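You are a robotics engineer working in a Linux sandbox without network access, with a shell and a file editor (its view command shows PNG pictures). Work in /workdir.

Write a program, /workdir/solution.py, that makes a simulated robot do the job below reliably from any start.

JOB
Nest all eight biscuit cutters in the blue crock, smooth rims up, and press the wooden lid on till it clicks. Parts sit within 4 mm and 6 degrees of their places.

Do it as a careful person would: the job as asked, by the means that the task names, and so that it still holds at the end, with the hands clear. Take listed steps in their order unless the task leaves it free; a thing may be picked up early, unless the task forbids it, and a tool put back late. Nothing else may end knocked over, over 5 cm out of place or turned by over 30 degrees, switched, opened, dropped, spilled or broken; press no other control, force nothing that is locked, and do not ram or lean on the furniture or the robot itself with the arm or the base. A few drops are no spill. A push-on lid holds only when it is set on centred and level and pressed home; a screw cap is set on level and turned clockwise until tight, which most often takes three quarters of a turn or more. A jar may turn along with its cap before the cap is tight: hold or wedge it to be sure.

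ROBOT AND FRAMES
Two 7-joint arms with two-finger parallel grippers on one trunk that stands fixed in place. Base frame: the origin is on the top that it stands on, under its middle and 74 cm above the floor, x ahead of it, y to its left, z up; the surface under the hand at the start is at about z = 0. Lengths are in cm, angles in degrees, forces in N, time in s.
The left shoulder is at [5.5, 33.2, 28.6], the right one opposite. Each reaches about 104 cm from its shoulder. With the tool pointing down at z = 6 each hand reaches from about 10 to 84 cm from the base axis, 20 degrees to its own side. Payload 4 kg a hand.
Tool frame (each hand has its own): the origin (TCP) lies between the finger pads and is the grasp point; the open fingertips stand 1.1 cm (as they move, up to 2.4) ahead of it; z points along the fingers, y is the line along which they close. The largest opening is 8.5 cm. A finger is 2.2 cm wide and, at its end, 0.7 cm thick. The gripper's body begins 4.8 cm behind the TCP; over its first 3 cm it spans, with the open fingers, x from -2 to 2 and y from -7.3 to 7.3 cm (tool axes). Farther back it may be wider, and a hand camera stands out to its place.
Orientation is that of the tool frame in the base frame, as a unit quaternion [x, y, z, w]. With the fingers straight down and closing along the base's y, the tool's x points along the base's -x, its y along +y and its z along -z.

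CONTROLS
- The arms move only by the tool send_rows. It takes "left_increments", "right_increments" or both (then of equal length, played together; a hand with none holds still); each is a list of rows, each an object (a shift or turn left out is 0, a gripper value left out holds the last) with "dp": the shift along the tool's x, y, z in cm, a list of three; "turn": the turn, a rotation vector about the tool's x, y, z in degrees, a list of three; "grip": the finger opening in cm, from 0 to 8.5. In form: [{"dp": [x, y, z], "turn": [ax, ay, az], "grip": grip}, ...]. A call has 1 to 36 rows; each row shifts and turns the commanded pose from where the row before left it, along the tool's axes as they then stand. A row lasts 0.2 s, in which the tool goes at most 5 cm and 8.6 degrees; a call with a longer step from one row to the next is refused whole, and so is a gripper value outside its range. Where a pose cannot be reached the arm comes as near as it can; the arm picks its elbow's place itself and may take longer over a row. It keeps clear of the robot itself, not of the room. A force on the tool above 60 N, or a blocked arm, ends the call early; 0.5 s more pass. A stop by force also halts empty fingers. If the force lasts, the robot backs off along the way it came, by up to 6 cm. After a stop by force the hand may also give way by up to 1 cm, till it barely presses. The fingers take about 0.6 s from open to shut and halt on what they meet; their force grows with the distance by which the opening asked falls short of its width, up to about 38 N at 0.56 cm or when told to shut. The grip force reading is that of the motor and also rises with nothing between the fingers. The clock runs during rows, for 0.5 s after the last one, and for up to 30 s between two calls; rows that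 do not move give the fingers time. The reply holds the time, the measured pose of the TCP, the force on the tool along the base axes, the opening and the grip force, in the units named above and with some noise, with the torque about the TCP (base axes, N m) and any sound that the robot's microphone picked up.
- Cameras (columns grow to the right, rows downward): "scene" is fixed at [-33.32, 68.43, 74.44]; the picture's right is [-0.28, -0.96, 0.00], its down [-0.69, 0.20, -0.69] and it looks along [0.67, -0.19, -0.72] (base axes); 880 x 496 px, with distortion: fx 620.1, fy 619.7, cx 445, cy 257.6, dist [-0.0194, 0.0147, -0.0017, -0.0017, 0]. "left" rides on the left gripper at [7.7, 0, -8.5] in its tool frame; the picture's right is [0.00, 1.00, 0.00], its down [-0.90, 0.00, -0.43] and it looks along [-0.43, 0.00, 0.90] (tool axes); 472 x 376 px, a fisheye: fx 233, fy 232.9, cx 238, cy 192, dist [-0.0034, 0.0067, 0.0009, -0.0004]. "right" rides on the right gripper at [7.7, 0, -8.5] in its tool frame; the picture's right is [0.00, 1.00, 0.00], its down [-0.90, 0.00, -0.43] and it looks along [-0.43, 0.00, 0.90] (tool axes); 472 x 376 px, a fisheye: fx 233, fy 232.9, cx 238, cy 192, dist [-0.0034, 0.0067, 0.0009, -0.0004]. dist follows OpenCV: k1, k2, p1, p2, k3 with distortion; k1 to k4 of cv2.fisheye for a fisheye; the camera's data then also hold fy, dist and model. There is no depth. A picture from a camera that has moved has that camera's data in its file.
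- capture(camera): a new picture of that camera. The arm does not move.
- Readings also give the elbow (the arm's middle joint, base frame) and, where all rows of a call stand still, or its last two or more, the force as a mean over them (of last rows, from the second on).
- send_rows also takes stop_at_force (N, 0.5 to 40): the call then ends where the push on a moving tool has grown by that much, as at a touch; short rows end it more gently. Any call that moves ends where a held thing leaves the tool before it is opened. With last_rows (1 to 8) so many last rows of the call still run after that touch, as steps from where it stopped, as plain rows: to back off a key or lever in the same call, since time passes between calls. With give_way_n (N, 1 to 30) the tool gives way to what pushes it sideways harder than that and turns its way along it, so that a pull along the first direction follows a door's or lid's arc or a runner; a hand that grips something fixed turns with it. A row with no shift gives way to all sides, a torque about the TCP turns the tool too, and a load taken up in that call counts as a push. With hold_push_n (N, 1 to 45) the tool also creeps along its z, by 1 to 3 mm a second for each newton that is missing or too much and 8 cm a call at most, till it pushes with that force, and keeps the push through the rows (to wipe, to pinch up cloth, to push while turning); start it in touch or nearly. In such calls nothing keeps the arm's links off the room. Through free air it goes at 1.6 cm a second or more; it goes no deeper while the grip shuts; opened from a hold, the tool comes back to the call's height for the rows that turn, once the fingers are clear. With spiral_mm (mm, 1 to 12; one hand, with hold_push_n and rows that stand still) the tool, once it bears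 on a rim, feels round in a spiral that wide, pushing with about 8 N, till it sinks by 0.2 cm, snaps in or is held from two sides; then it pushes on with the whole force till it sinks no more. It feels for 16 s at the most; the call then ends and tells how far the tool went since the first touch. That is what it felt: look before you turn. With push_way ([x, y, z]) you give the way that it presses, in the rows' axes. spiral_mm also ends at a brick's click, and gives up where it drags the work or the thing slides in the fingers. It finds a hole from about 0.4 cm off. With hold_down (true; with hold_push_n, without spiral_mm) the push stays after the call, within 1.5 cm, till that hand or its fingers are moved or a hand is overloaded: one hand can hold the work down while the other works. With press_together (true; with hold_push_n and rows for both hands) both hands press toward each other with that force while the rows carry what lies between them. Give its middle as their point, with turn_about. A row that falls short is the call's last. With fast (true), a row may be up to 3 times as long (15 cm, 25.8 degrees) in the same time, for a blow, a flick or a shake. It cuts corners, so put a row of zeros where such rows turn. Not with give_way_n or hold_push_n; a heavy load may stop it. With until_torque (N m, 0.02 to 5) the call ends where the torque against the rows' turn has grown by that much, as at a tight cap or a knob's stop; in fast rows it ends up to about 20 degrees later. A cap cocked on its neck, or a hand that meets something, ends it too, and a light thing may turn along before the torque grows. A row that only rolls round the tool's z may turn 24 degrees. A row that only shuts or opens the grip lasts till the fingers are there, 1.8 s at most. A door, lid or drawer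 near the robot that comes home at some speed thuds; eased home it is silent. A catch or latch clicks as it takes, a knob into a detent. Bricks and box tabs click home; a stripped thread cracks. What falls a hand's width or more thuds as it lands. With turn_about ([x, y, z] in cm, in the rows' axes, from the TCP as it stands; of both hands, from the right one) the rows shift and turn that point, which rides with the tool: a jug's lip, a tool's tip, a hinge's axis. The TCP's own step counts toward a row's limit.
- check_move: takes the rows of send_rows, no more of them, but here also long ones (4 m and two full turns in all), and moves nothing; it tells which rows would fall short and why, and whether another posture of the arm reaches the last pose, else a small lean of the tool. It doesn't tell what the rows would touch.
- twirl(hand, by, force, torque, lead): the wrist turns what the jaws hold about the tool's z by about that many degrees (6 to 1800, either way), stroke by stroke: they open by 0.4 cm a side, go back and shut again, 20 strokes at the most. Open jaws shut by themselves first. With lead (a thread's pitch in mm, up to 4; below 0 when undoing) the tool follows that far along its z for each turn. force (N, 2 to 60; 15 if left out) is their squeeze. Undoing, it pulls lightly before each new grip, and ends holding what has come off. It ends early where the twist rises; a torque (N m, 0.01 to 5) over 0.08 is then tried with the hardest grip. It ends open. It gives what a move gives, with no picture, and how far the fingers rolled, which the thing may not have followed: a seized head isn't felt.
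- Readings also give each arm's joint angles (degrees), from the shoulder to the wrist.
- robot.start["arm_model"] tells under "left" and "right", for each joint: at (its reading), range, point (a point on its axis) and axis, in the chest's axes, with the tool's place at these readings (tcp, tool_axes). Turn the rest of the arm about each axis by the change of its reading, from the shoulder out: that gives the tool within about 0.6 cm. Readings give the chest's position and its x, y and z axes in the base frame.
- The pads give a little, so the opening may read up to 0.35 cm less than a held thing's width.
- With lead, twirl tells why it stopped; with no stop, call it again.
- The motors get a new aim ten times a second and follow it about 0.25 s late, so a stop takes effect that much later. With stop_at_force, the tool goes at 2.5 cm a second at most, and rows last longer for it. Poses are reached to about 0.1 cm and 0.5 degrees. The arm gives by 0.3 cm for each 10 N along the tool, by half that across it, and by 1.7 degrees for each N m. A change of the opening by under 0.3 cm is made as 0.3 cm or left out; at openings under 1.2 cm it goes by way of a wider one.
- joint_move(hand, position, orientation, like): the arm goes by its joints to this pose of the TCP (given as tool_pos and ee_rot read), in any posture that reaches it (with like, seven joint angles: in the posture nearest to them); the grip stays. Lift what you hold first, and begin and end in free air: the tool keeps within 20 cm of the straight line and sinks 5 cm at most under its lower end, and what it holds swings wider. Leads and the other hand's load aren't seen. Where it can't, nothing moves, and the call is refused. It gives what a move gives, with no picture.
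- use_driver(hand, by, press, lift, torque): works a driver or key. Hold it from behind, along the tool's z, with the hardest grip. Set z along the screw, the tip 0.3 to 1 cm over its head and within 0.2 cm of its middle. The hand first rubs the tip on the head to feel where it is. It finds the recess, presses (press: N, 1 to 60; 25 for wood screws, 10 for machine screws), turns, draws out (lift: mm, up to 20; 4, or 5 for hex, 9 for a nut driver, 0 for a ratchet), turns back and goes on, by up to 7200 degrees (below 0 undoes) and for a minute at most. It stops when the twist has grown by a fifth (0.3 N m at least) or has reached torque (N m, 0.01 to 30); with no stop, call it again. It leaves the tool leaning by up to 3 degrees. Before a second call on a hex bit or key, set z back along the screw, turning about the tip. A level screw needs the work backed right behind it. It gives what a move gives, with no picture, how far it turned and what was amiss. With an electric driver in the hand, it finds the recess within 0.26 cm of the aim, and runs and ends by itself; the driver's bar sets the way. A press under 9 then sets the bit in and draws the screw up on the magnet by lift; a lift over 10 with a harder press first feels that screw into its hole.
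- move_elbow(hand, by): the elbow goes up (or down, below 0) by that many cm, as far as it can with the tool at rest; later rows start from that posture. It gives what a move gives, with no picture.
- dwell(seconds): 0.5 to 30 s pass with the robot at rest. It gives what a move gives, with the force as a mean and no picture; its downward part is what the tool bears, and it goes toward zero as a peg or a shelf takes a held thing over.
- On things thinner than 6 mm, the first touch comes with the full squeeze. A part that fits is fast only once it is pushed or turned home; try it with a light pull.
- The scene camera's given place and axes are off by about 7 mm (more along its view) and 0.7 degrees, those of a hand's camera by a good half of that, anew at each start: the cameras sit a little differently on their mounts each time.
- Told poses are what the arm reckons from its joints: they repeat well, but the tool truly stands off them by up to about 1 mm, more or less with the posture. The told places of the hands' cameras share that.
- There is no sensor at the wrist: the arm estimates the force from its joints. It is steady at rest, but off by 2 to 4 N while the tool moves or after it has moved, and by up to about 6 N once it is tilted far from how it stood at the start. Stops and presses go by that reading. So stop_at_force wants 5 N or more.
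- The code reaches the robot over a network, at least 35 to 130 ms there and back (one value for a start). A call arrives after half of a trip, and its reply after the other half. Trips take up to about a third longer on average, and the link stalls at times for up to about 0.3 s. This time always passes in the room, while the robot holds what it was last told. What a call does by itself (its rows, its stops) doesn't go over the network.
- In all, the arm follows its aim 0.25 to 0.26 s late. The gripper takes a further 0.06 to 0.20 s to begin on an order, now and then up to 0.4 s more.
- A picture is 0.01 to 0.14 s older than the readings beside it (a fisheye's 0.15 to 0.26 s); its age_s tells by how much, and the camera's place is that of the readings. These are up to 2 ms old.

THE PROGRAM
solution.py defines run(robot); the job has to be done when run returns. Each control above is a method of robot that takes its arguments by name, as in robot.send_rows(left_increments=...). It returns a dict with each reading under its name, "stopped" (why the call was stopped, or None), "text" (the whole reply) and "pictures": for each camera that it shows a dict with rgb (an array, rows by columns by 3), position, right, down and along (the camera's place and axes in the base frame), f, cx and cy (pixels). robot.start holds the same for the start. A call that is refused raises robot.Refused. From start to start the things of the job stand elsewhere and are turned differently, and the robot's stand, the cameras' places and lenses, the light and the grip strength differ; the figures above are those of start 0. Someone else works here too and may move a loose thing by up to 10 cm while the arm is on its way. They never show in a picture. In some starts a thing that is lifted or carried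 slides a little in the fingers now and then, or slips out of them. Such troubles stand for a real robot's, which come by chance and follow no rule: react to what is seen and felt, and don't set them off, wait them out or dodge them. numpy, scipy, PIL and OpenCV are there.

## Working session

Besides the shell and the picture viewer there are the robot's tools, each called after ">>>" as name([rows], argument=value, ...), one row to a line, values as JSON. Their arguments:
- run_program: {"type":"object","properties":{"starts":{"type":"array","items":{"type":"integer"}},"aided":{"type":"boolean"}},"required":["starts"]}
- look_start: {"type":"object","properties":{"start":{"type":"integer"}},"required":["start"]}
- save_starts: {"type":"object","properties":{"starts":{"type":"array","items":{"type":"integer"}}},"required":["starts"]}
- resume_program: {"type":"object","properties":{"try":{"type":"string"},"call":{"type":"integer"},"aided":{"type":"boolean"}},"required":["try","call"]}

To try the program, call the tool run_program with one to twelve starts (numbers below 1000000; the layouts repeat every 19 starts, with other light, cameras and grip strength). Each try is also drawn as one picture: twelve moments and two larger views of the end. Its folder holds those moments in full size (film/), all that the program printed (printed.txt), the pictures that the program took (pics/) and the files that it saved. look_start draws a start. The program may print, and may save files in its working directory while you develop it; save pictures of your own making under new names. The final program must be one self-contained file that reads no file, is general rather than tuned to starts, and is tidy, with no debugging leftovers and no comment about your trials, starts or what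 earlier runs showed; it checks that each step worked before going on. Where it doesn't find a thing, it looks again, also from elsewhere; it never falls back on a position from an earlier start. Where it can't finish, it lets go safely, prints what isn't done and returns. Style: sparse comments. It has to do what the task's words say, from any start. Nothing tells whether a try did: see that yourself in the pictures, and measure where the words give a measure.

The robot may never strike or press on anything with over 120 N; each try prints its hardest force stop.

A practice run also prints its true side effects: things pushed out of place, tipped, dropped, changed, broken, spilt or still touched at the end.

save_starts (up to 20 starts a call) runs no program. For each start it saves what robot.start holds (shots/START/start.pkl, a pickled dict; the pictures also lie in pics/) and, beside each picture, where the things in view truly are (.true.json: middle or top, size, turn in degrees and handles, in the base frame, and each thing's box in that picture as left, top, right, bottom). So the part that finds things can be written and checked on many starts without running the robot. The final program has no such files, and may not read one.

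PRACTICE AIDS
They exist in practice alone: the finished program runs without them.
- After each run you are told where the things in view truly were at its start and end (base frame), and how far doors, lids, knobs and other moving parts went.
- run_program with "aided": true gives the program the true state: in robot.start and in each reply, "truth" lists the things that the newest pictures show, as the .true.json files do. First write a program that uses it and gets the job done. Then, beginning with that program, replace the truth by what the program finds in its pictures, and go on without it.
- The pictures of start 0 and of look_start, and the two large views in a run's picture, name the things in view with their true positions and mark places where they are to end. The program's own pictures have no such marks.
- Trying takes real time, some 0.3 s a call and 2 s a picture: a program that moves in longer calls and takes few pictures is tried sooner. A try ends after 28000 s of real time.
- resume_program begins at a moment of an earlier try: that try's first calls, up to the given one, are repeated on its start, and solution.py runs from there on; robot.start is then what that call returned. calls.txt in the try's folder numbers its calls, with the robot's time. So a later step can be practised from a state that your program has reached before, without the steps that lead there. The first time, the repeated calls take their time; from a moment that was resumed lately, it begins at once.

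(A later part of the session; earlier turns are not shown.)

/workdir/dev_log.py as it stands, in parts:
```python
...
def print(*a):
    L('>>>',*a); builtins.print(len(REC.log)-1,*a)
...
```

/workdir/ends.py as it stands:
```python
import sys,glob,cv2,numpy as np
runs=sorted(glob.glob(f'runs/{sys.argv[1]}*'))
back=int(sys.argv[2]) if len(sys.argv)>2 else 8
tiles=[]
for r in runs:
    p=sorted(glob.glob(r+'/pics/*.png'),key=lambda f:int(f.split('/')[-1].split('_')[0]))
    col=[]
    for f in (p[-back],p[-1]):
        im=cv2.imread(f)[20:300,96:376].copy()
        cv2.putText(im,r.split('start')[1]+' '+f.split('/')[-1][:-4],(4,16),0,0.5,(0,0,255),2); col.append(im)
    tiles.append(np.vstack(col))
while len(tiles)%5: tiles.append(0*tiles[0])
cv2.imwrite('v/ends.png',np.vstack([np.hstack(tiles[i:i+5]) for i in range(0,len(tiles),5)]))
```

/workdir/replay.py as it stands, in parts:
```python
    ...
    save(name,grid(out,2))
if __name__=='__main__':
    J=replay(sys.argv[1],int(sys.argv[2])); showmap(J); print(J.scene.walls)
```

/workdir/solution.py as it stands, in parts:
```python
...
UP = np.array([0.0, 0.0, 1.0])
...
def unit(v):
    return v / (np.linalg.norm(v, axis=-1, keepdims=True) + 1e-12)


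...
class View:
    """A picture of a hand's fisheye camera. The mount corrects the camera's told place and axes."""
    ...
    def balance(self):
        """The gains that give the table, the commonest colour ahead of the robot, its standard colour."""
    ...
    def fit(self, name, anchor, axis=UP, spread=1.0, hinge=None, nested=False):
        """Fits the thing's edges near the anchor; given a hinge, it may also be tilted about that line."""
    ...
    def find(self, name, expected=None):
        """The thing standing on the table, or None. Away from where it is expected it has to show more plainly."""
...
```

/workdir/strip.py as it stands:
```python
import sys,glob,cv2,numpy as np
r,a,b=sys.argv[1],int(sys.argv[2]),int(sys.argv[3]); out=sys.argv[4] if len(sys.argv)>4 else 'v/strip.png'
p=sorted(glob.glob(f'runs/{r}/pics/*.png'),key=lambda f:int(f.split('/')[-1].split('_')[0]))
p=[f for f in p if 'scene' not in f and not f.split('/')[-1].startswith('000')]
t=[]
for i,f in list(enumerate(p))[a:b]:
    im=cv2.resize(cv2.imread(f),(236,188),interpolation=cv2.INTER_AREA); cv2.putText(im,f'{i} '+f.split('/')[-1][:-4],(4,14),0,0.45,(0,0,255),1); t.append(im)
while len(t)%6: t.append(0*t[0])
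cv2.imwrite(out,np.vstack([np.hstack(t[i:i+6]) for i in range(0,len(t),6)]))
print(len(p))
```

View /workdir/v/s100.png

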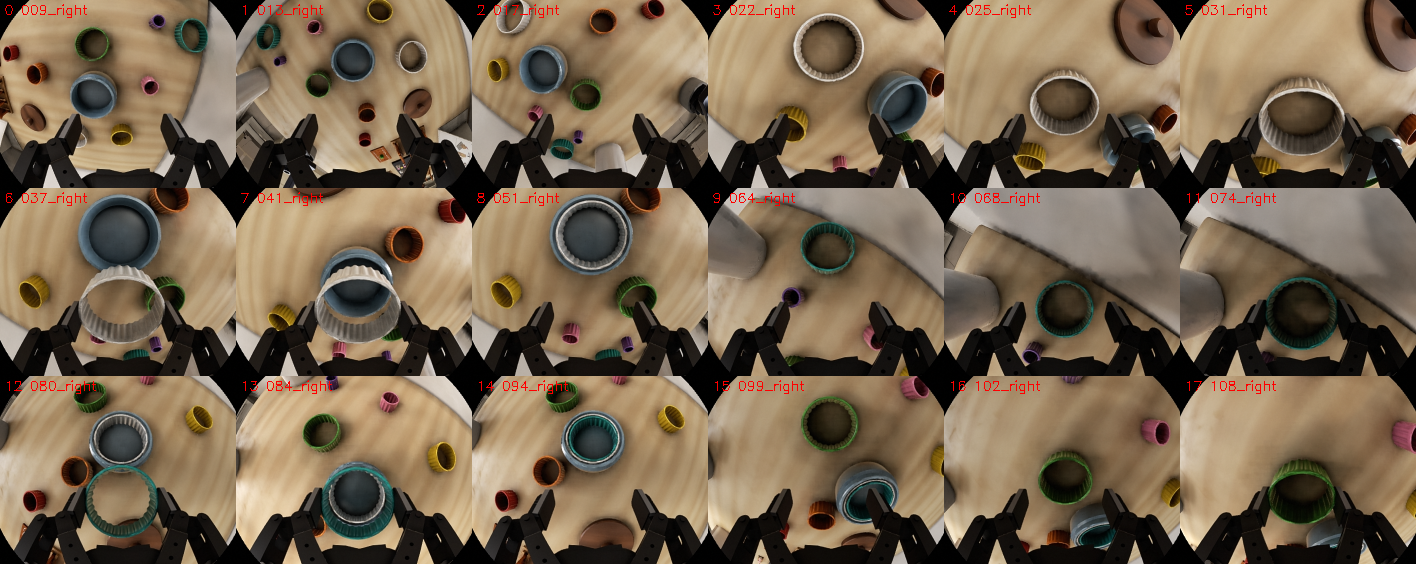

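View /workdir/v/s109.png

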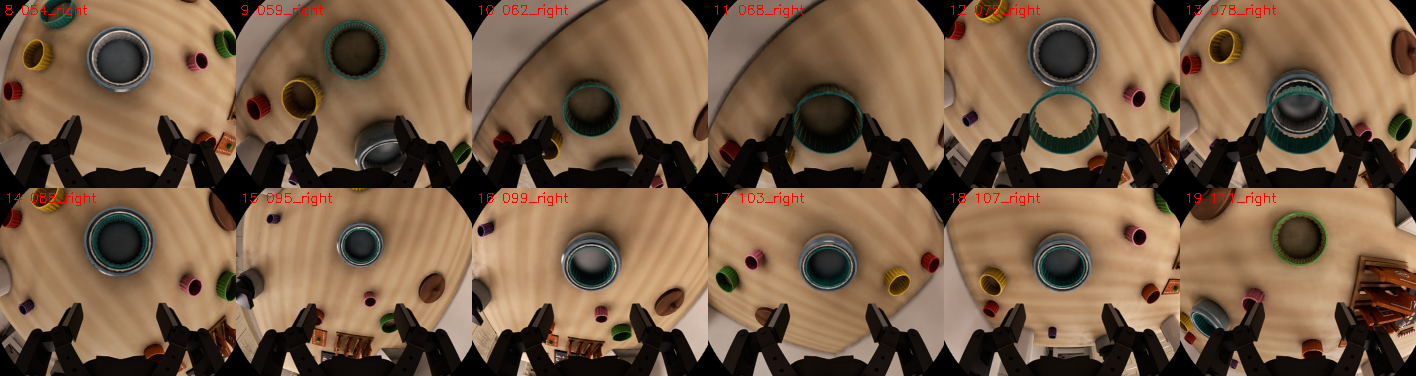

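View /workdir/v/s105.png

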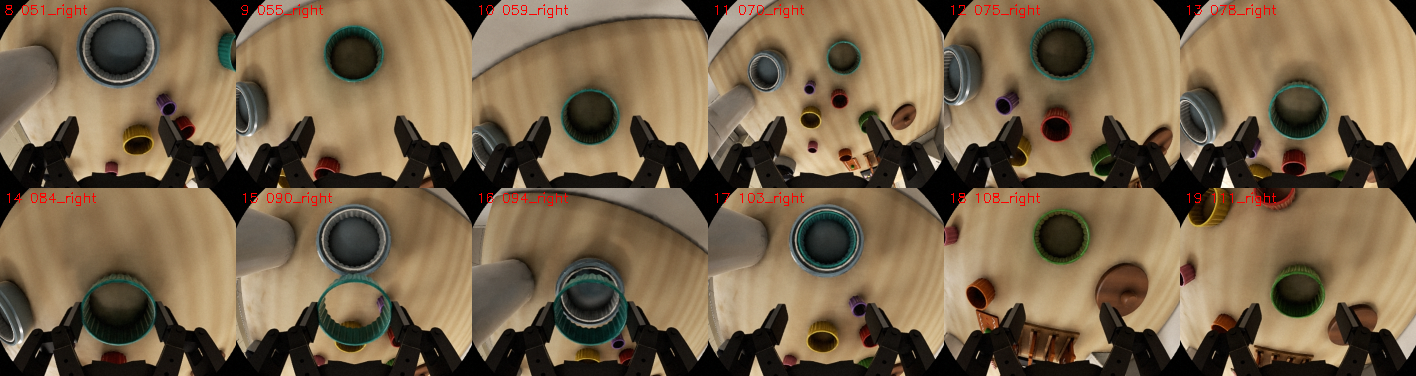

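View /workdir/v/s103.png

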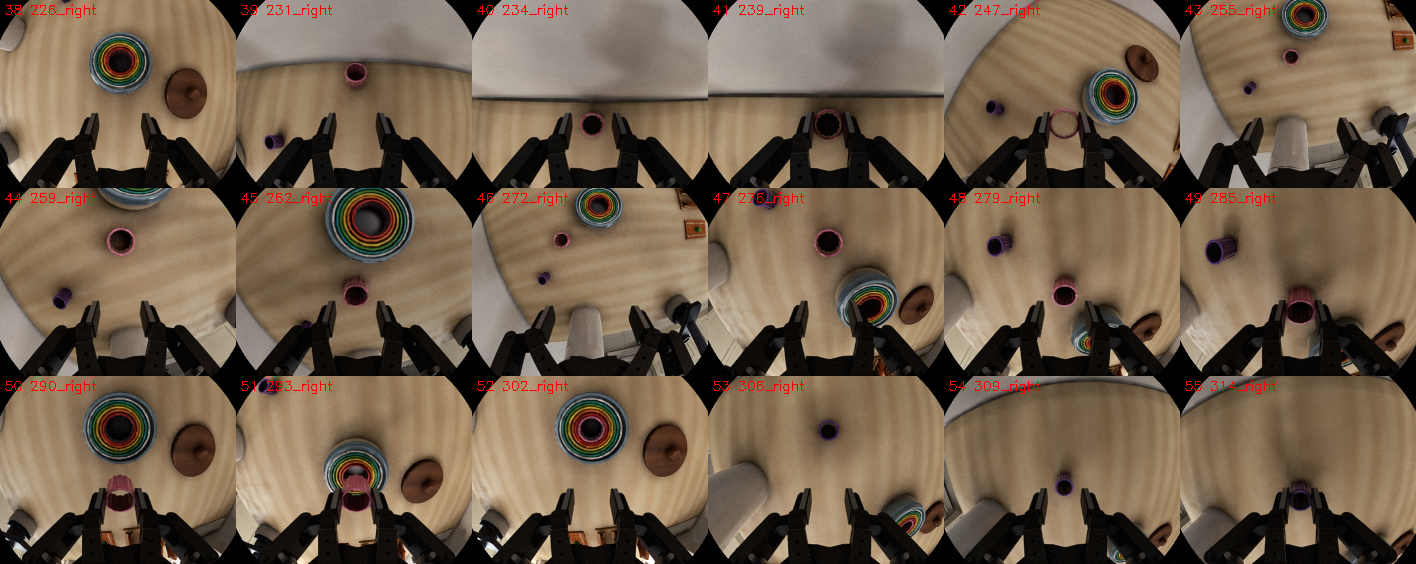

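>>> run_program(starts=[110,111,112,113,114,115,116,117,118])

```text
start 110: the program ran to its end; ended at 543 s after 357 calls; force stops 0; side effects: none; picture: runs/019_start110/film.png
truly, at the start (base frame, cm): stoneware crock middle [10.0, 64.4, 2.2], turned -28.0 degrees; white biscuit cutter middle [51.7, 57.4, 1.6], turned 108.0 degrees; teal biscuit cutter middle [37.2, 54.4, 1.6], turned 29.0 degrees; green biscuit cutter middle [54.4, 43.1, 1.6], turned 22.0 degrees; yellow biscuit cutter middle [22.7, 62.4, 1.6], turned -159.0 degrees; orange biscuit cutter middle [20.4, 39.0, 1.6], turned 32.0 degrees; red biscuit cutter middle [31.9, 30.8, 1.6], turned 68.0 degrees; pink biscuit cutter middle [40.8, 64.2, 1.6], turned -72.0 degrees; purple biscuit cutter middle [33.5, 41.2, 1.6], turned 152.0 degrees; wooden lid middle [53.7, 29.8, 1.8], turned 101.0 degrees; gingerbread door gable middle [42.4, 11.2, 5.2], turned -90.0 degrees; gingerbread back gable middle [46.2, 11.2, 5.2], turned -90.0 degrees; gingerbread side wall middle [38.6, 11.2, 3.6], turned -90.0 degrees; gingerbread side wall middle [34.8, 11.2, 3.6], turned -90.0 degrees; wall biscuit holder middle [40.5, 11.2, 0.9], turned -90.0 degrees; gingerbread leaflet middle [63.4, -11.0, 13.3], turned -90.0 degrees
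truly, at the end (base frame, cm): stoneware crock middle [9.9, 64.2, 2.2], turned -28.0 degrees; wooden lid middle [9.9, 64.2, 5.4], turned 101.0 degrees; orange lollipop middle [34.8, -30.2, 3.4], turned -90.0 degrees; gingerbread roof panel middle [27.0, -33.2, 1.1], turned 0.0 degrees; garden biscuit holder middle [40.5, -33.2, 1.2], turned -90.0 degrees; striped candy stick middle [24.0, -11.0, 1.2], turned 0.0 degrees; slate platter middle [37.0, -11.0, 1.2], turned -90.0 degrees; stick rest middle [24.0, -11.0, 0.6], turned -90.0 degrees
Trying again: orange has slid too far in the fingers
Trying again: pink met a rim
All eight cutters are nested and the lid has clicked home.

start 111: the program ran to its end; ended at 406 s after 276 calls; force stops 0; side effects: none; picture: runs/019_start111/film.png
truly, at the start (base frame, cm): stoneware crock middle [33.6, 16.8, 2.2], turned -92.0 degrees; white biscuit cutter middle [48.8, 21.9, 1.6], turned 4.0 degrees; teal biscuit cutter middle [16.6, 29.8, 1.6], turned 173.0 degrees; green biscuit cutter middle [28.9, 2.9, 1.6], turned 103.0 degrees; yellow biscuit cutter middle [34.0, 37.5, 1.6], turned 108.0 degrees; orange biscuit cutter middle [33.5, 28.6, 1.6], turned -159.0 degrees; red biscuit cutter middle [17.4, 10.7, 1.6], turned 60.0 degrees; pink biscuit cutter middle [42.2, 7.1, 1.6], turned -163.0 degrees; purple biscuit cutter middle [22.6, -4.8, 1.6], turned 176.0 degrees; wooden lid middle [54.7, -1.0, 1.8], turned -55.0 degrees; gingerbread door gable middle [42.4, -18.8, 5.2], turned -90.0 degrees; gingerbread side wall middle [38.6, -18.8, 3.6], turned -90.0 degrees; gingerbread side wall middle [34.8, -18.8, 3.6], turned -90.0 degrees; gingerbread back gable middle [46.2, -18.8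, 5.2], turned -90.0 degrees; wall biscuit holder middle [40.5, -18.8, 0.9], turned -90.0 degrees; gingerbread roof panel middle [27.0, -18.8, 1.1], turned 0.0 degrees
truly, at the end (base frame, cm): stoneware crock middle [33.6, 16.8, 2.2], turned -92.0 degrees; white biscuit cutter middle [33.5, 16.9, 2.6], turned 4.0 degrees; teal biscuit cutter middle [33.6, 16.8, 2.6], turned 173.0 degrees; green biscuit cutter middle [33.6, 16.8, 2.6], turned 104.0 degrees; yellow biscuit cutter middle [33.6, 16.7, 2.6], turned 78.0 degrees; orange biscuit cutter middle [33.6, 16.6, 2.6], turned -160.0 degrees; red biscuit cutter middle [33.6, 16.7, 2.6], turned 57.0 degrees; pink biscuit cutter middle [33.6, 16.8, 2.6], turned -163.0 degrees; purple biscuit cutter middle [33.6, 16.8, 2.6], turned 178.0 degrees; wooden lid middle [33.6, 16.8, 5.4], turned -55.0 degrees; gingerbread side wall middle [34.8, -18.8, 3.6], turned -90.0 degrees; gingerbread side wall middle [38.6, -18.8, 3.6], turned -90.0 degrees; gingerbread door gable middle [42.4, -18.8, 5.2], turned -90.0 degrees; wall biscuit holder middle [40.5, -18.8, 0.9], turned -90.0 degrees; gingerbread roof panel middle [27.0, -18.8, 1.1], turned 0.0 degrees; gingerbread back gable middle [46.2, -18.8, 5.2], turned -90.0 degrees
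All eight cutters are nested and the lid has clicked home.

start 112: the program ran to its end; ended at 419 s after 298 calls; force stops 0; side effects: none; picture: runs/019_start112/film.png
truly, at the start (base frame, cm): stoneware crock middle [37.7, 20.2, 2.2], turned -110.0 degrees; white biscuit cutter middle [58.4, 30.9, 1.6], turned 145.0 degrees; teal biscuit cutter middle [31.9, 36.8, 1.6], turned 122.0 degrees; green biscuit cutter middle [25.0, 14.7, 1.6], turned -9.0 degrees; yellow biscuit cutter middle [16.1, 23.8, 1.6], turned -70.0 degrees; orange biscuit cutter middle [25.7, 25.6, 1.6], turned 64.0 degrees; red biscuit cutter middle [30.5, -1.2, 1.6], turned -3.0 degrees; pink biscuit cutter middle [25.0, 7.0, 1.6], turned -15.0 degrees; purple biscuit cutter middle [16.1, 3.7, 1.6], turned 12.0 degrees; wooden lid middle [54.9, 4.7, 1.8], turned -102.0 degrees; gingerbread door gable middle [42.4, -18.8, 5.2], turned -90.0 degrees; gingerbread side wall middle [38.6, -18.8, 3.6], turned -90.0 degrees; gingerbread side wall middle [34.8, -18.8, 3.6], turned -90.0 degrees; gingerbread back gable middle [46.2, -18.8, 5.2], turned -90.0 degrees; wall biscuit holder middle [40.5, -18.8, 0.9], turned -90.0 degrees; gingerbread roof panel middle [27.0, -18.8, 1.1], turned 0.0 degrees
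truly, at the end (base frame, cm): stoneware crock middle [37.7, 20.3, 2.2], turned -110.0 degrees; white biscuit cutter middle [37.7, 20.2, 2.6], turned 138.0 degrees; teal biscuit cutter middle [37.8, 20.3, 2.6], turned 121.0 degrees; green biscuit cutter middle [37.8, 20.3, 2.6], turned -8.0 degrees; yellow biscuit cutter middle [37.8, 20.2, 2.6], turned -67.0 degrees; orange biscuit cutter middle [37.8, 20.2, 2.6], turned 65.0 degrees; red biscuit cutter middle [37.7, 20.2, 2.6], turned -4.0 degrees; pink biscuit cutter middle [37.6, 20.3, 2.6], turned -15.0 degrees; purple biscuit cutter middle [37.5, 20.2, 2.6], turned 11.0 degrees; wooden lid middle [37.7, 20.3, 5.4], turned -101.0 degrees; gingerbread door gable middle [42.4, -18.8, 5.2], turned -90.0 degrees; gingerbread side wall middle [38.6, -18.8, 3.6], turned -90.0 degrees; gingerbread side wall middle [34.8, -18.8, 3.6], turned -90.0 degrees; gingerbread back gable middle [46.2, -18.8, 5.2], turned -90.0 degrees; wall biscuit holder middle [40.5, -18.8, 0.9], turned -90.0 degrees; gingerbread roof panel middle [27.0, -18.8, 1.1], turned 0.0 degrees
Trying again: orange has slid too far in the fingers
All eight cutters are nested and the lid has clicked home.

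start 113: the program ran to its end; ended at 382 s after 271 calls; force stops 0; side effects: none; picture: runs/019_start113/film.png
truly, at the start (base frame, cm): stoneware crock middle [37.6, 39.5, 2.2], turned -180.0 degrees; white biscuit cutter middle [56.5, 47.4, 1.6], turned 111.0 degrees; teal biscuit cutter middle [33.1, 57.4, 1.6], turned -15.0 degrees; green biscuit cutter middle [31.7, 27.0, 1.6], turned -102.0 degrees; yellow biscuit cutter middle [15.2, 56.6, 1.6], turned 50.0 degrees; orange biscuit cutter middle [27.0, 44.0, 1.6], turned 171.0 degrees; red biscuit cutter middle [43.3, 57.9, 1.6], turned -140.0 degrees; pink biscuit cutter middle [20.9, 30.5, 1.6], turned 137.0 degrees; purple biscuit cutter middle [48.0, 42.2, 1.6], turned -107.0 degrees; wooden lid middle [53.5, 30.8, 1.8], turned 122.0 degrees; gingerbread door gable middle [42.4, 11.2, 5.2], turned -90.0 degrees; gingerbread back gable middle [46.2, 11.2, 5.2], turned -90.0 degrees; gingerbread side wall middle [38.6, 11.2, 3.6], turned -90.0 degrees; gingerbread side wall middle [34.8, 11.2, 3.6], turned -90.0 degrees; wall biscuit holder middle [40.5, 11.2, 0.9], turned -90.0 degrees; gingerbread roof panel middle [27.0, 11.2, 1.1], turned 0.0 degrees
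truly, at the end (base frame, cm): stoneware crock middle [37.5, 39.3, 2.2], turned -180.0 degrees; wooden lid middle [37.5, 39.3, 5.4], turned 122.0 degrees; gingerbread side wall middle [34.8, 11.2, 3.6], turned -90.0 degrees; gingerbread side wall middle [38.6, 11.2, 3.6], turned -90.0 degrees; gingerbread door gable middle [42.4, 11.2, 5.2], turned -90.0 degrees; gingerbread roof panel middle [27.0, 11.2, 1.1], turned 0.0 degrees; wall biscuit holder middle [40.5, 11.2, 0.9], turned -90.0 degrees; gingerbread back gable middle [46.2, 11.2, 5.2], turned -90.0 degrees; orange lollipop middle [34.8, -30.2, 3.4], turned -90.0 degrees; gingerbread roof panel middle [27.0, -33.2, 1.1], turned 0.0 degrees; garden biscuit holder middle [40.5, -33.2, 1.2], turned -90.0 degrees; striped candy stick middle [24.0, -11.0, 1.2], turned 0.0 degrees; slate platter middle [37.0, -11.0, 1.2], turned -90.0 degrees; stick rest middle [24.0, -11.0, 0.6], turned -90.0 degrees
All eight cutters are nested and the lid has clicked home.

start 114: the program ran to its end; ended at 356 s after 268 calls; force stops 0; side effects: none; picture: runs/019_start114/film.png
truly, at the start (base frame, cm): stoneware crock middle [35.1, 54.3, 2.2], turned 81.0 degrees; white biscuit cutter middle [49.0, 60.1, 1.6], turned 137.0 degrees; teal biscuit cutter middle [31.7, 70.2, 1.6], turned 90.0 degrees; green biscuit cutter middle [7.3, 42.8, 1.6], turned -176.0 degrees; yellow biscuit cutter middle [22.4, 64.0, 1.6], turned 107.0 degrees; orange biscuit cutter middle [22.2, 40.5, 1.6], turned 141.0 degrees; red biscuit cutter middle [7.1, 67.2, 1.6], turned 140.0 degrees; pink biscuit cutter middle [49.8, 39.9, 1.6], turned -14.0 degrees; purple biscuit cutter middle [25.3, 32.9, 1.6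], turned -165.0 degrees; wooden lid middle [39.2, 33.3, 1.8], turned 161.0 degrees; gingerbread door gable middle [37.4, 16.2, 5.2], turned -90.0 degrees; gingerbread back gable middle [41.2, 16.2, 5.2], turned -90.0 degrees; gingerbread side wall middle [33.6, 16.2, 3.6], turned -90.0 degrees; gingerbread side wall middle [29.8, 16.2, 3.6], turned -90.0 degrees; wall biscuit holder middle [35.5, 16.2, 0.9], turned -90.0 degrees; slate platter middle [32.0, -6.0, 1.2], turned -90.0 degrees
truly, at the end (base frame, cm): stoneware crock middle [35.1, 54.3, 2.2], turned 81.0 degrees; wooden lid middle [35.1, 54.3, 5.4], turned 161.0 degrees; orange lollipop middle [29.8, -25.2, 3.4], turned -90.0 degrees; garden biscuit holder middle [35.5, -28.2, 1.2], turned -90.0 degrees; gingerbread roof panel middle [22.0, -28.2, 1.1], turned 0.0 degrees; gingerbread side wall middle [29.8, 16.2, 3.6], turned -90.0 degrees; gingerbread side wall middle [33.6, 16.2, 3.6], turned -90.0 degrees; gingerbread door gable middle [37.4, 16.2, 5.2], turned -90.0 degrees; gingerbread back gable middle [41.2, 16.2, 5.2], turned -90.0 degrees; wall biscuit holder middle [35.5, 16.2, 0.9], turned -90.0 degrees; slate platter middle [32.0, -6.0, 1.2], turned -90.0 degrees; gingerbread roof panel middle [22.0, 16.2, 1.1], turned 0.0 degrees; striped candy stick middle [19.0, -6.0, 1.2], turned 0.0 degrees; stick rest middle [19.0, -6.0, 0.6], turned -90.0 degrees; gingerbread leaflet middle [58.4, -6.0, 13.3], turned -90.0 degrees
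All eight cutters are nested and the lid has clicked home.

start 115: the program ran to its end; ended at 383 s after 272 calls; force stops 0; side effects: none; picture: runs/019_start115/film.png
truly, at the start (base frame, cm): stoneware crock middle [34.9, 25.6, 2.2], turned -66.0 degrees; white biscuit cutter middle [57.2, 28.3, 1.6], turned -158.0 degrees; teal biscuit cutter middle [39.0, 42.4, 1.6], turned -170.0 degrees; green biscuit cutter middle [37.1, 10.3, 1.6], turned 175.0 degrees; yellow biscuit cutter middle [25.5, 38.5, 1.6], turned -15.0 degrees; orange biscuit cutter middle [18.0, 19.7, 1.6], turned -124.0 degrees; red biscuit cutter middle [41.4, 1.4, 1.6], turned -28.0 degrees; pink biscuit cutter middle [18.3, 33.7, 1.6], turned 78.0 degrees; purple biscuit cutter middle [30.8, 2.7, 1.6], turned 64.0 degrees; wooden lid middle [50.5, 12.4, 1.8], turned 171.0 degrees; gingerbread door gable middle [42.4, -13.8, 5.2], turned -90.0 degrees; gingerbread side wall middle [38.6, -13.8, 3.6], turned -90.0 degrees; gingerbread side wall middle [34.8, -13.8, 3.6], turned -90.0 degrees; gingerbread back gable middle [46.2, -13.8, 5.2], turned -90.0 degrees; wall biscuit holder middle [40.5, -13.8, 0.9], turned -90.0 degrees; gingerbread roof panel middle [27.0, -13.8, 1.1], turned 0.0 degrees
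truly, at the end (base frame, cm): stoneware crock middle [34.9, 25.6, 2.2], turned -66.0 degrees; white biscuit cutter middle [34.9, 25.7, 2.6], turned -173.0 degrees; teal biscuit cutter middle [34.9, 25.7, 2.6], turned -147.0 degrees; green biscuit cutter middle [34.8, 25.6, 2.6], turned 175.0 degrees; yellow biscuit cutter middle [34.9, 25.6, 2.6], turned -14.0 degrees; orange biscuit cutter middle [34.9, 25.6, 2.6], turned -124.0 degrees; red biscuit cutter middle [34.8, 25.7, 2.6], turned -28.0 degrees; pink biscuit cutter middle [34.8, 25.7, 2.6], turned 75.0 degrees; purple biscuit cutter middle [34.8, 25.7, 2.6], turned 69.0 degrees; wooden lid middle [34.9, 25.6, 5.4], turned 171.0 degrees; gingerbread door gable middle [42.4, -13.8, 5.2], turned -90.0 degrees; gingerbread side wall middle [38.6, -13.8, 3.6], turned -90.0 degrees; gingerbread back gable middle [46.2, -13.8, 5.2], turned -90.0 degrees; gingerbread side wall middle [34.8, -13.8, 3.6], turned -90.0 degrees; wall biscuit holder middle [40.5, -13.8, 0.9], turned -90.0 degrees; gingerbread roof panel middle [27.0, -13.8, 1.1], turned 0.0 degrees
All eight cutters are nested and the lid has clicked home.

start 116: the program ran to its end; ended at 497 s after 346 calls; force stops 0; side effects: none; picture: runs/019_start116/film.png
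truly, at the start (base frame, cm): stoneware crock middle [43.7, 26.5, 2.2], turned 11.0 degrees; white biscuit cutter middle [57.9, 38.2, 1.6], turned -71.0 degrees; teal biscuit cutter middle [45.5, 41.1, 1.6], turned -158.0 degrees; green biscuit cutter middle [35.6, 12.6, 1.6], turned 129.0 degrees; yellow biscuit cutter middle [42.7, 51.5, 1.6], turned 103.0 degrees; orange biscuit cutter middle [25.9, 18.4, 1.6], turned 25.0 degrees; red biscuit cutter middle [19.3, 49.4, 1.6], turned -163.0 degrees; pink biscuit cutter middle [16.6, 34.7, 1.6], turned -36.0 degrees; purple biscuit cutter middle [34.2, 24.1, 1.6], turned 78.0 degrees; wooden lid middle [60.1, 21.0, 1.8], turned 180.0 degrees; gingerbread door gable middle [42.4, -8.8, 5.2], turned -90.0 degrees; gingerbread side wall middle [38.6, -8.8, 3.6], turned -90.0 degrees; gingerbread side wall middle [34.8, -8.8, 3.6], turned -90.0 degrees; gingerbread back gable middle [46.2, -8.8, 5.2], turned -90.0 degrees; wall biscuit holder middle [40.5, -8.8, 0.9], turned -90.0 degrees; gingerbread roof panel middle [27.0, -8.8, 1.1], turned 0.0 degrees
truly, at the end (base frame, cm): stoneware crock middle [43.7, 26.5, 2.2], turned 11.0 degrees; wooden lid middle [43.7, 26.5, 5.4], turned 180.0 degrees; gingerbread door gable middle [42.4, -8.8, 5.2], turned -90.0 degrees; gingerbread side wall middle [38.6, -8.8, 3.6], turned -90.0 degrees; gingerbread side wall middle [34.8, -8.8, 3.6], turned -90.0 degrees; gingerbread back gable middle [46.2, -8.8, 5.2], turned -90.0 degrees; striped candy stick middle [24.0, -31.0, 1.2], turned 0.0 degrees; wall biscuit holder middle [40.5, -8.8, 0.9], turned -90.0 degrees; slate platter middle [37.0, -31.0, 1.2], turned -90.0 degrees; stick rest middle [24.0, -31.0, 0.6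], turned -90.0 degrees; gingerbread roof panel middle [27.0, -8.8, 1.1], turned 0.0 degrees; orange lollipop middle [34.8, -50.2, 3.4], turned -90.0 degrees; gingerbread leaflet middle [63.4, -31.0, 13.3], turned -90.0 degrees
Trying again: yellow is no longer under the hand
Trying again: lid is not held as it should be
All eight cutters are nested and the lid has clicked home.

start 117: the program ran to its end; ended at 389 s after 275 calls; force stops 0; side effects: none; picture: runs/019_start117/film.png
truly, at the start (base frame, cm): stoneware crock middle [35.1, 13.3, 2.2], turned -98.0 degrees; white biscuit cutter middle [58.8, 21.0, 1.6], turned 72.0 degrees; teal biscuit cutter middle [45.4, 28.3, 1.6], turned -99.0 degrees; green biscuit cutter middle [23.1, 3.5, 1.6], turned 173.0 degrees; yellow biscuit cutter middle [21.1, 22.6, 1.6], turned -123.0 degrees; orange biscuit cutter middle [31.0, -5.9, 1.6], turned 40.0 degrees; red biscuit cutter middle [21.6, 11.7, 1.6], turned 55.0 degrees; pink biscuit cutter middle [31.3, 39.9, 1.6], turned 100.0 degrees; purple biscuit cutter middle [42.2, -0.2, 1.6], turned -164.0 degrees; wooden lid middle [58.5, 3.2, 1.8], turned 45.0 degrees; gingerbread back gable middle [46.2, -18.8, 5.2], turned -90.0 degrees; gingerbread door gable middle [42.4, -18.8, 5.2], turned -90.0 degrees; gingerbread side wall middle [38.6, -18.8, 3.6], turned -90.0 degrees; gingerbread side wall middle [34.8, -18.8, 3.6], turned -90.0 degrees; wall biscuit holder middle [40.5, -18.8, 0.9], turned -90.0 degrees; gingerbread roof panel middle [27.0, -18.8, 1.1], turned 0.0 degrees
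truly, at the end (base frame, cm): stoneware crock middle [35.1, 13.3, 2.2], turned -98.0 degrees; white biscuit cutter middle [35.1, 13.3, 2.6], turned 73.0 degrees; teal biscuit cutter middle [35.1, 13.4, 2.6], turned -100.0 degrees; green biscuit cutter middle [35.1, 13.5, 2.6], turned 172.0 degrees; yellow biscuit cutter middle [35.1, 13.5, 2.6], turned -122.0 degrees; orange biscuit cutter middle [35.1, 13.5, 2.6], turned 40.0 degrees; red biscuit cutter middle [35.1, 13.5, 2.6], turned 53.0 degrees; pink biscuit cutter middle [35.0, 13.4, 2.6], turned 104.0 degrees; purple biscuit cutter middle [35.0, 13.4, 2.6], turned -167.0 degrees; wooden lid middle [35.1, 13.3, 5.4], turned 45.0 degrees; gingerbread side wall middle [34.8, -18.8, 3.6], turned -90.0 degrees; gingerbread side wall middle [38.6, -18.8, 3.6], turned -90.0 degrees; gingerbread door gable middle [42.4, -18.8, 5.2], turned -90.0 degrees; gingerbread back gable middle [46.2, -18.8, 5.2], turned -90.0 degrees; wall biscuit holder middle [40.5, -18.8, 0.9], turned -90.0 degrees; gingerbread roof panel middle [27.0, -18.8, 1.1], turned 0.0 degrees
All eight cutters are nested and the lid has clicked home.

start 118: the program ran to its end; ended at 398 s after 284 calls; force stops 0; side effects: none; picture: runs/019_start118/film.png
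truly, at the start (base frame, cm): stoneware crock middle [36.2, 13.0, 2.2], turned -104.0 degrees; white biscuit cutter middle [49.3, 34.7, 1.6], turned -135.0 degrees; teal biscuit cutter middle [32.7, 29.3, 1.6], turned 35.0 degrees; green biscuit cutter middle [33.5, -0.9, 1.6], turned 130.0 degrees; yellow biscuit cutter middle [37.3, 40.3, 1.6], turned 166.0 degrees; orange biscuit cutter middle [19.5, 6.4, 1.6], turned -138.0 degrees; red biscuit cutter middle [43.2, 1.1, 1.6], turned -55.0 degrees; pink biscuit cutter middle [22.0, 26.9, 1.6], turned 52.0 degrees; purple biscuit cutter middle [14.4, 14.8, 1.6], turned 5.0 degrees; wooden lid middle [60.6, 3.3, 1.8], turned -139.0 degrees; gingerbread door gable middle [42.4, -18.8, 5.2], turned -90.0 degrees; gingerbread side wall middle [38.6, -18.8, 3.6], turned -90.0 degrees; gingerbread side wall middle [34.8, -18.8, 3.6], turned -90.0 degrees; gingerbread back gable middle [46.2, -18.8, 5.2], turned -90.0 degrees; wall biscuit holder middle [40.5, -18.8, 0.9], turned -90.0 degrees; gingerbread roof panel middle [27.0, -18.8, 1.1], turned 0.0 degrees
truly, at the end (base frame, cm): stoneware crock middle [36.2, 13.0, 2.2], turned -104.0 degrees; white biscuit cutter middle [36.1, 13.0, 2.6], turned -166.0 degrees; teal biscuit cutter middle [36.2, 13.1, 2.6], turned 36.0 degrees; green biscuit cutter middle [36.2, 13.0, 2.6], turned 129.0 degrees; yellow biscuit cutter middle [36.2, 12.9, 2.6], turned -178.0 degrees; orange biscuit cutter middle [36.2, 12.8, 2.6], turned -136.0 degrees; red biscuit cutter middle [36.2, 12.8, 2.6], turned -53.0 degrees; pink biscuit cutter middle [36.2, 12.9, 2.6], turned 50.0 degrees; purple biscuit cutter middle [36.1, 12.9, 2.6], turned 8.0 degrees; wooden lid middle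 [36.2, 13.0, 5.4], turned -139.0 degrees; gingerbread side wall middle [34.8, -18.8, 3.6], turned -90.0 degrees; gingerbread side wall middle [38.6, -18.8, 3.6], turned -90.0 degrees; gingerbread door gable middle [42.4, -18.8, 5.2], turned -90.0 degrees; gingerbread back gable middle [46.2, -18.8, 5.2], turned -90.0 degrees; wall biscuit holder middle [40.5, -18.8, 0.9], turned -90.0 degrees; gingerbread roof panel middle [27.0, -18.8, 1.1], turned 0.0 degrees
Trying again: the fingers met something on the way to green
All eight cutters are nested and the lid has clicked home.
```

```bash
cd /workdir; python3 ends.py 019; python3 strip.py 019_start116 56 80 v/s116.png; python3 strip.py 019_start118 14 26 v/s118.png; python3 strip.py 019_start110 44 68 v/s110.png
```

```text
72
61
80
```

View /workdir/v/ends.png

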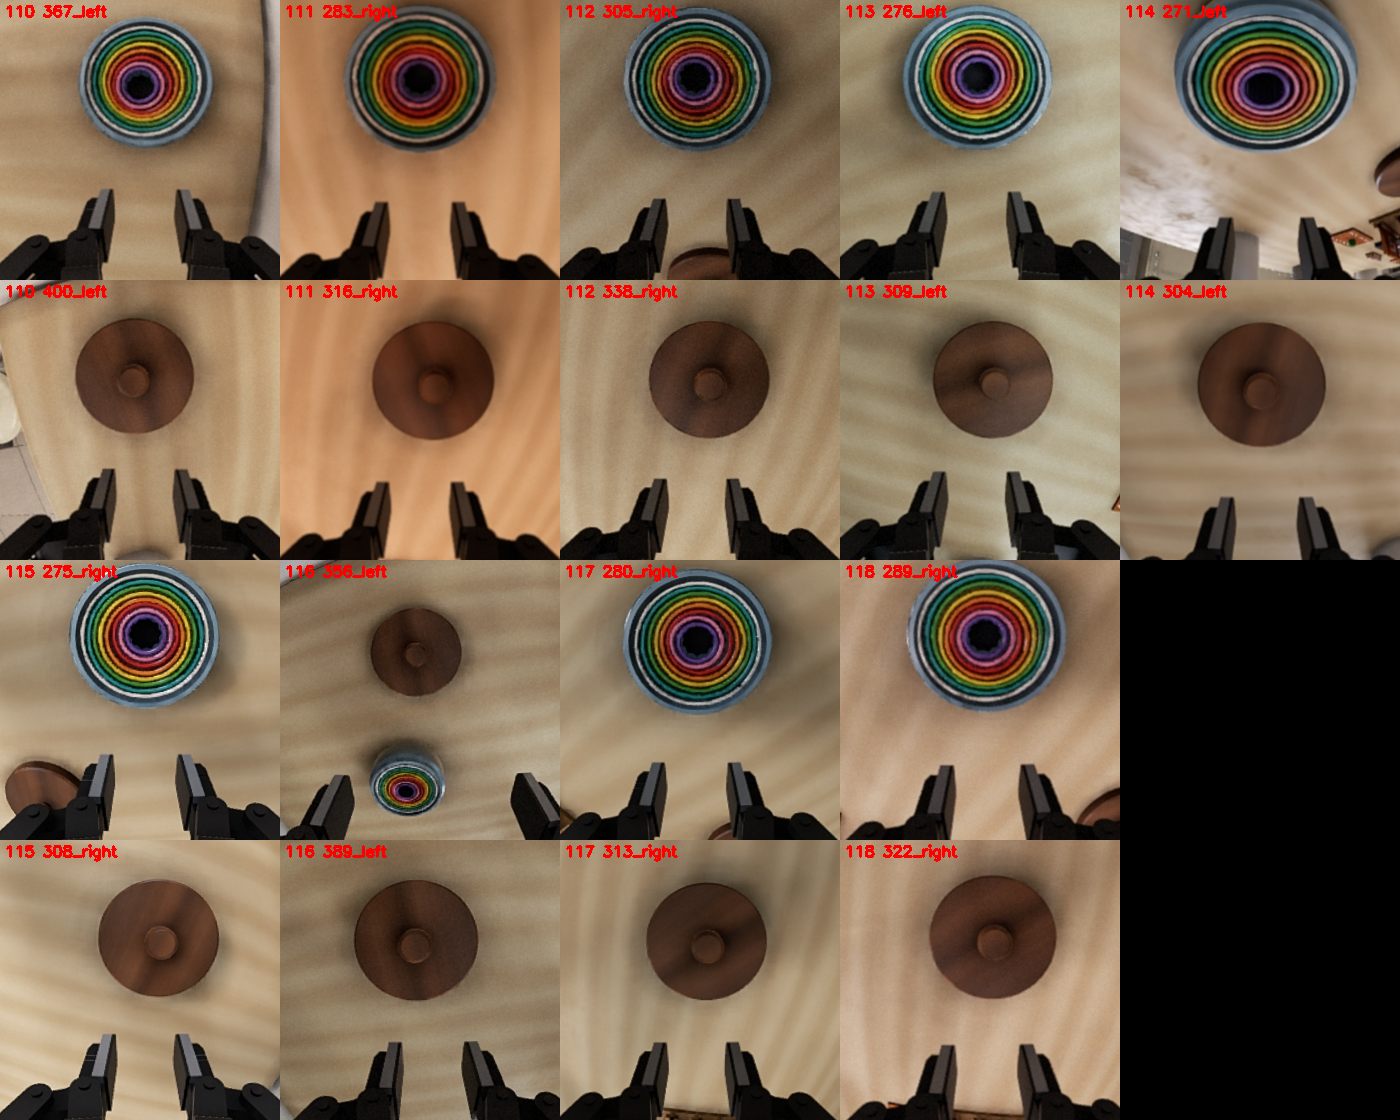

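View /workdir/v/s116.png

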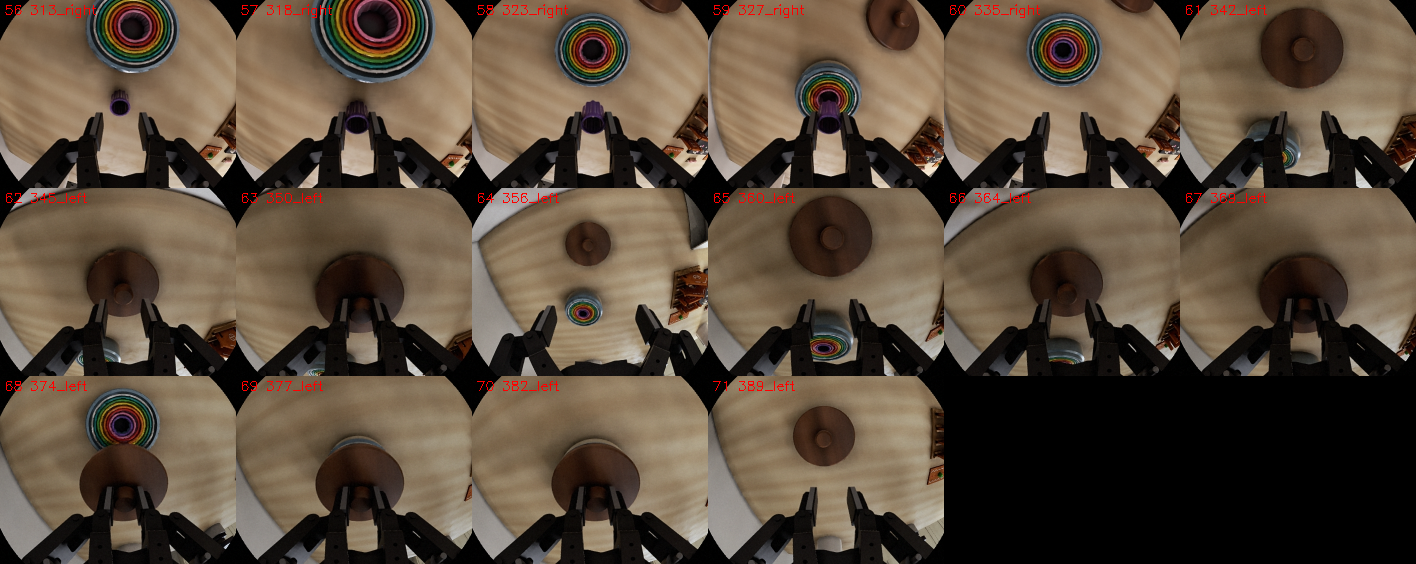

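View /workdir/v/s118.png

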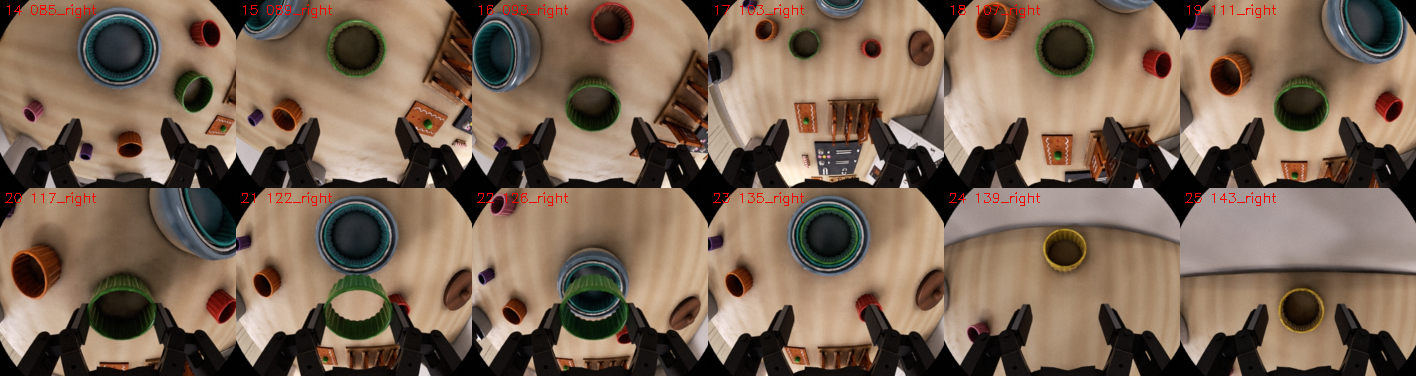

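View /workdir/v/s110.png

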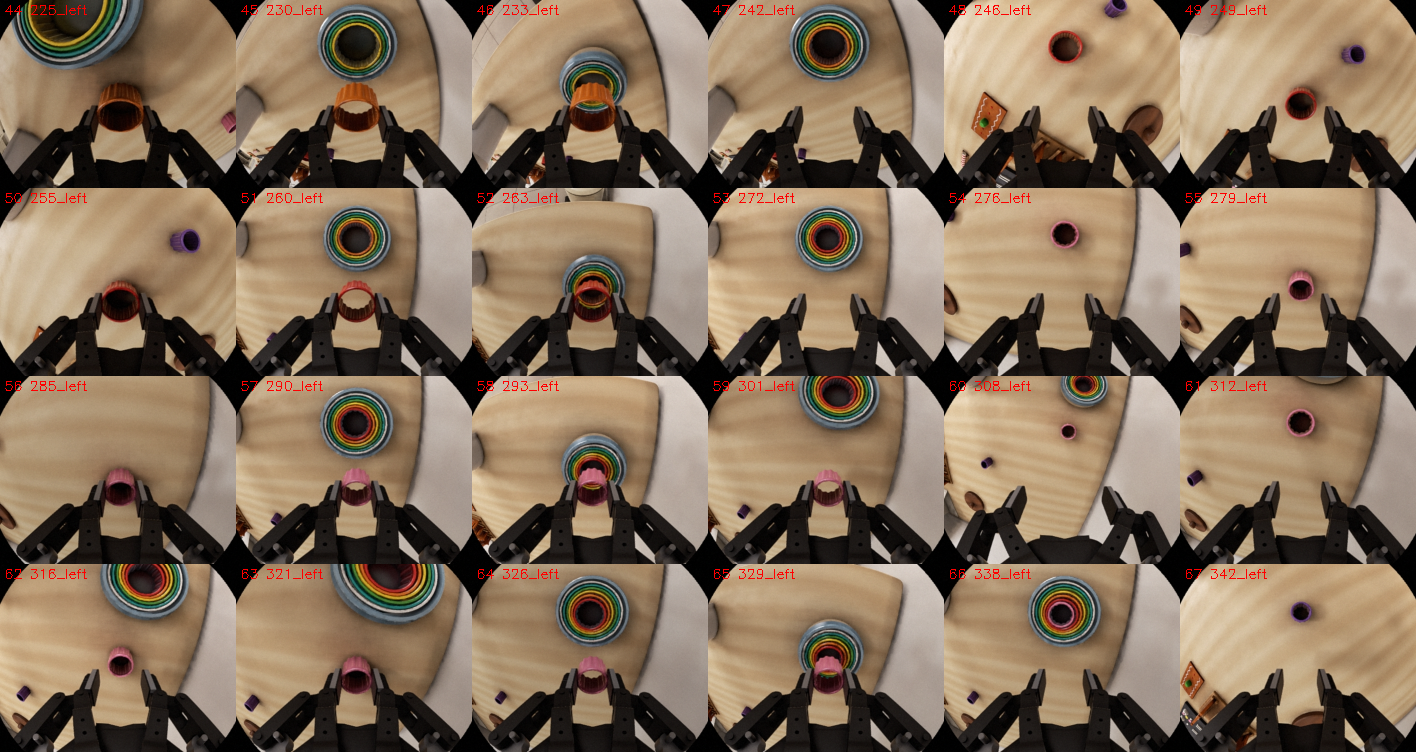

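```bash
cd /workdir; cat > t32.py <<'E'
import json,glob,sys,cv2,numpy as np
from solution import *
np.set_printoptions(precision=2,suppress=True,linewidth=200)
def load(f):
    d=json.load(open(f[:-4]+'.json')); d['rgb']=cv2.imread(f)[...,::-1].copy(); return d
def pics(r): return sorted(glob.glob(r+'/pics/*.png'),key=lambda f:int(f.split('/')[-1].split('_')[0]))
def gain(r,side):
    return View(load(f'{r}/pics/000_{side}.png'),np.zeros(6)).balance()
if __name__=='__main__':
  for r in sorted(glob.glob('runs/018*')+glob.glob('runs/019*')):
    p=pics(r)
    for k in ([-7,-11] if '116' in r else [-7]):
        side=p[k].split('_')[-1][:-4]; g=gain(r,side)
        V=[View(load(p[k+i]),np.zeros(6),g) for i in range(7 if k==-7 else 3)]
        f=V[0].find('lid')
        if f is None: print(r,'none'); continue
        out=[]
        for v in V[1:3]:
            h=v.fit('lid',f.anchor,UP,0.6); ray=unit(f.anchor-v.position); d=(h.anchor-f.anchor)@ray
            out.append('s %.2f c %.2f depth %.2f aside %.2f'%(h.score,h.cover,d,np.linalg.norm(h.anchor-f.anchor-d*ray)))
        print(r[5:],p[k+2][-12:],'find %.2f'%f.score,'|',' | '.join(out))
E
python3 t32.py; cat runs/019_start116/pics/350_left.json | head -c 600
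```

```text
018_start100 93_right.png find 0.58 | s 0.47 c 0.77 depth -0.24 aside 0.11 | s 0.43 c 0.72 depth -0.19 aside 0.16
018_start101 89_right.png find 0.51 | s 0.44 c 0.80 depth 0.00 aside 0.03 | s 0.45 c 0.81 depth 0.06 aside 0.04
018_start102 79_right.png find 0.53 | s 0.27 c 0.50 depth 0.56 aside 0.30 | s 0.25 c 0.44 depth 0.58 aside 0.30
018_start103 44_right.png find 0.60 | s 0.37 c 0.67 depth 0.26 aside 0.10 | s 0.33 c 0.58 depth 0.26 aside 0.18
018_start104 22_right.png find 0.60 | s 0.28 c 0.55 depth 0.19 aside 0.09 | s 0.27 c 0.55 depth 0.22 aside 0.12
018_start105 01_right.png find 0.53 | s 0.36 c 0.58 depth -0.38 aside 0.22 | s 0.30 c 0.48 depth -0.37 aside 0.28
018_start106 33_right.png find 0.56 | s 0.29 c 0.50 depth -0.44 aside 0.23 | s 0.27 c 0.45 depth -0.45 aside 0.34
018_start107 93_right.png find 0.59 | s 0.30 c 0.53 depth -0.33 aside 0.19 | s 0.27 c 0.52 depth -0.28 aside 0.19
018_start108 319_left.png find 0.57 | s 0.49 c 0.86 depth 0.23 aside 0.05 | s 0.45 c 0.77 depth 0.17 aside 0.05
018_start109 04_right.png find 0.62 | s 0.43 c 0.72 depth 0.12 aside 0.07 | s 0.40 c 0.72 depth 0.11 aside 0.08
runs/019_start110 none
019_start111 96_right.png find 0.57 | s 0.34 c 0.69 depth -0.10 aside 0.06 | s 0.32 c 0.61 depth -0.08 aside 0.08
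019_start112 18_right.png find 0.50 | s 0.42 c 0.72 depth 0.27 aside 0.11 | s 0.38 c 0.64 depth 0.24 aside 0.13
019_start113 288_left.png find 0.53 | s 0.42 c 0.77 depth 0.24 aside 0.10 | s 0.37 c 0.69 depth 0.24 aside 0.13
runs/019_start114 none
019_start115 88_right.png find 0.58 | s 0.44 c 0.78 depth 0.15 aside 0.11 | s 0.45 c 0.72 depth 0.15 aside 0.12
runs/019_start116 none
019_start116 350_left.png find 0.44 | s 0.25 c 0.48 depth -0.39 aside 0.23 | s 0.11 c 0.22 depth -0.03 aside 0.22
019_start117 93_right.png find 0.61 | s 0.51 c 0.80 depth 0.16 aside 0.09 | s 0.46 c 0.75 depth 0.13 aside 0.09
runs/019_start118 none
{"position": [67.68, 20.82, 12.64], "right": [-0.002, -1.0, -0.0025], "down": [-0.9031, 0.0007, 0.4294], "along": [-0.4294, 0.0032, -0.9031], "f": 233.0, "cx": 238.0, "cy": 192.0, "fy": 232.9, "dist": [-0.0034, 0.0067, 0.0009, -0.0004], "model": "fisheye", "age_s": 0.177}
```

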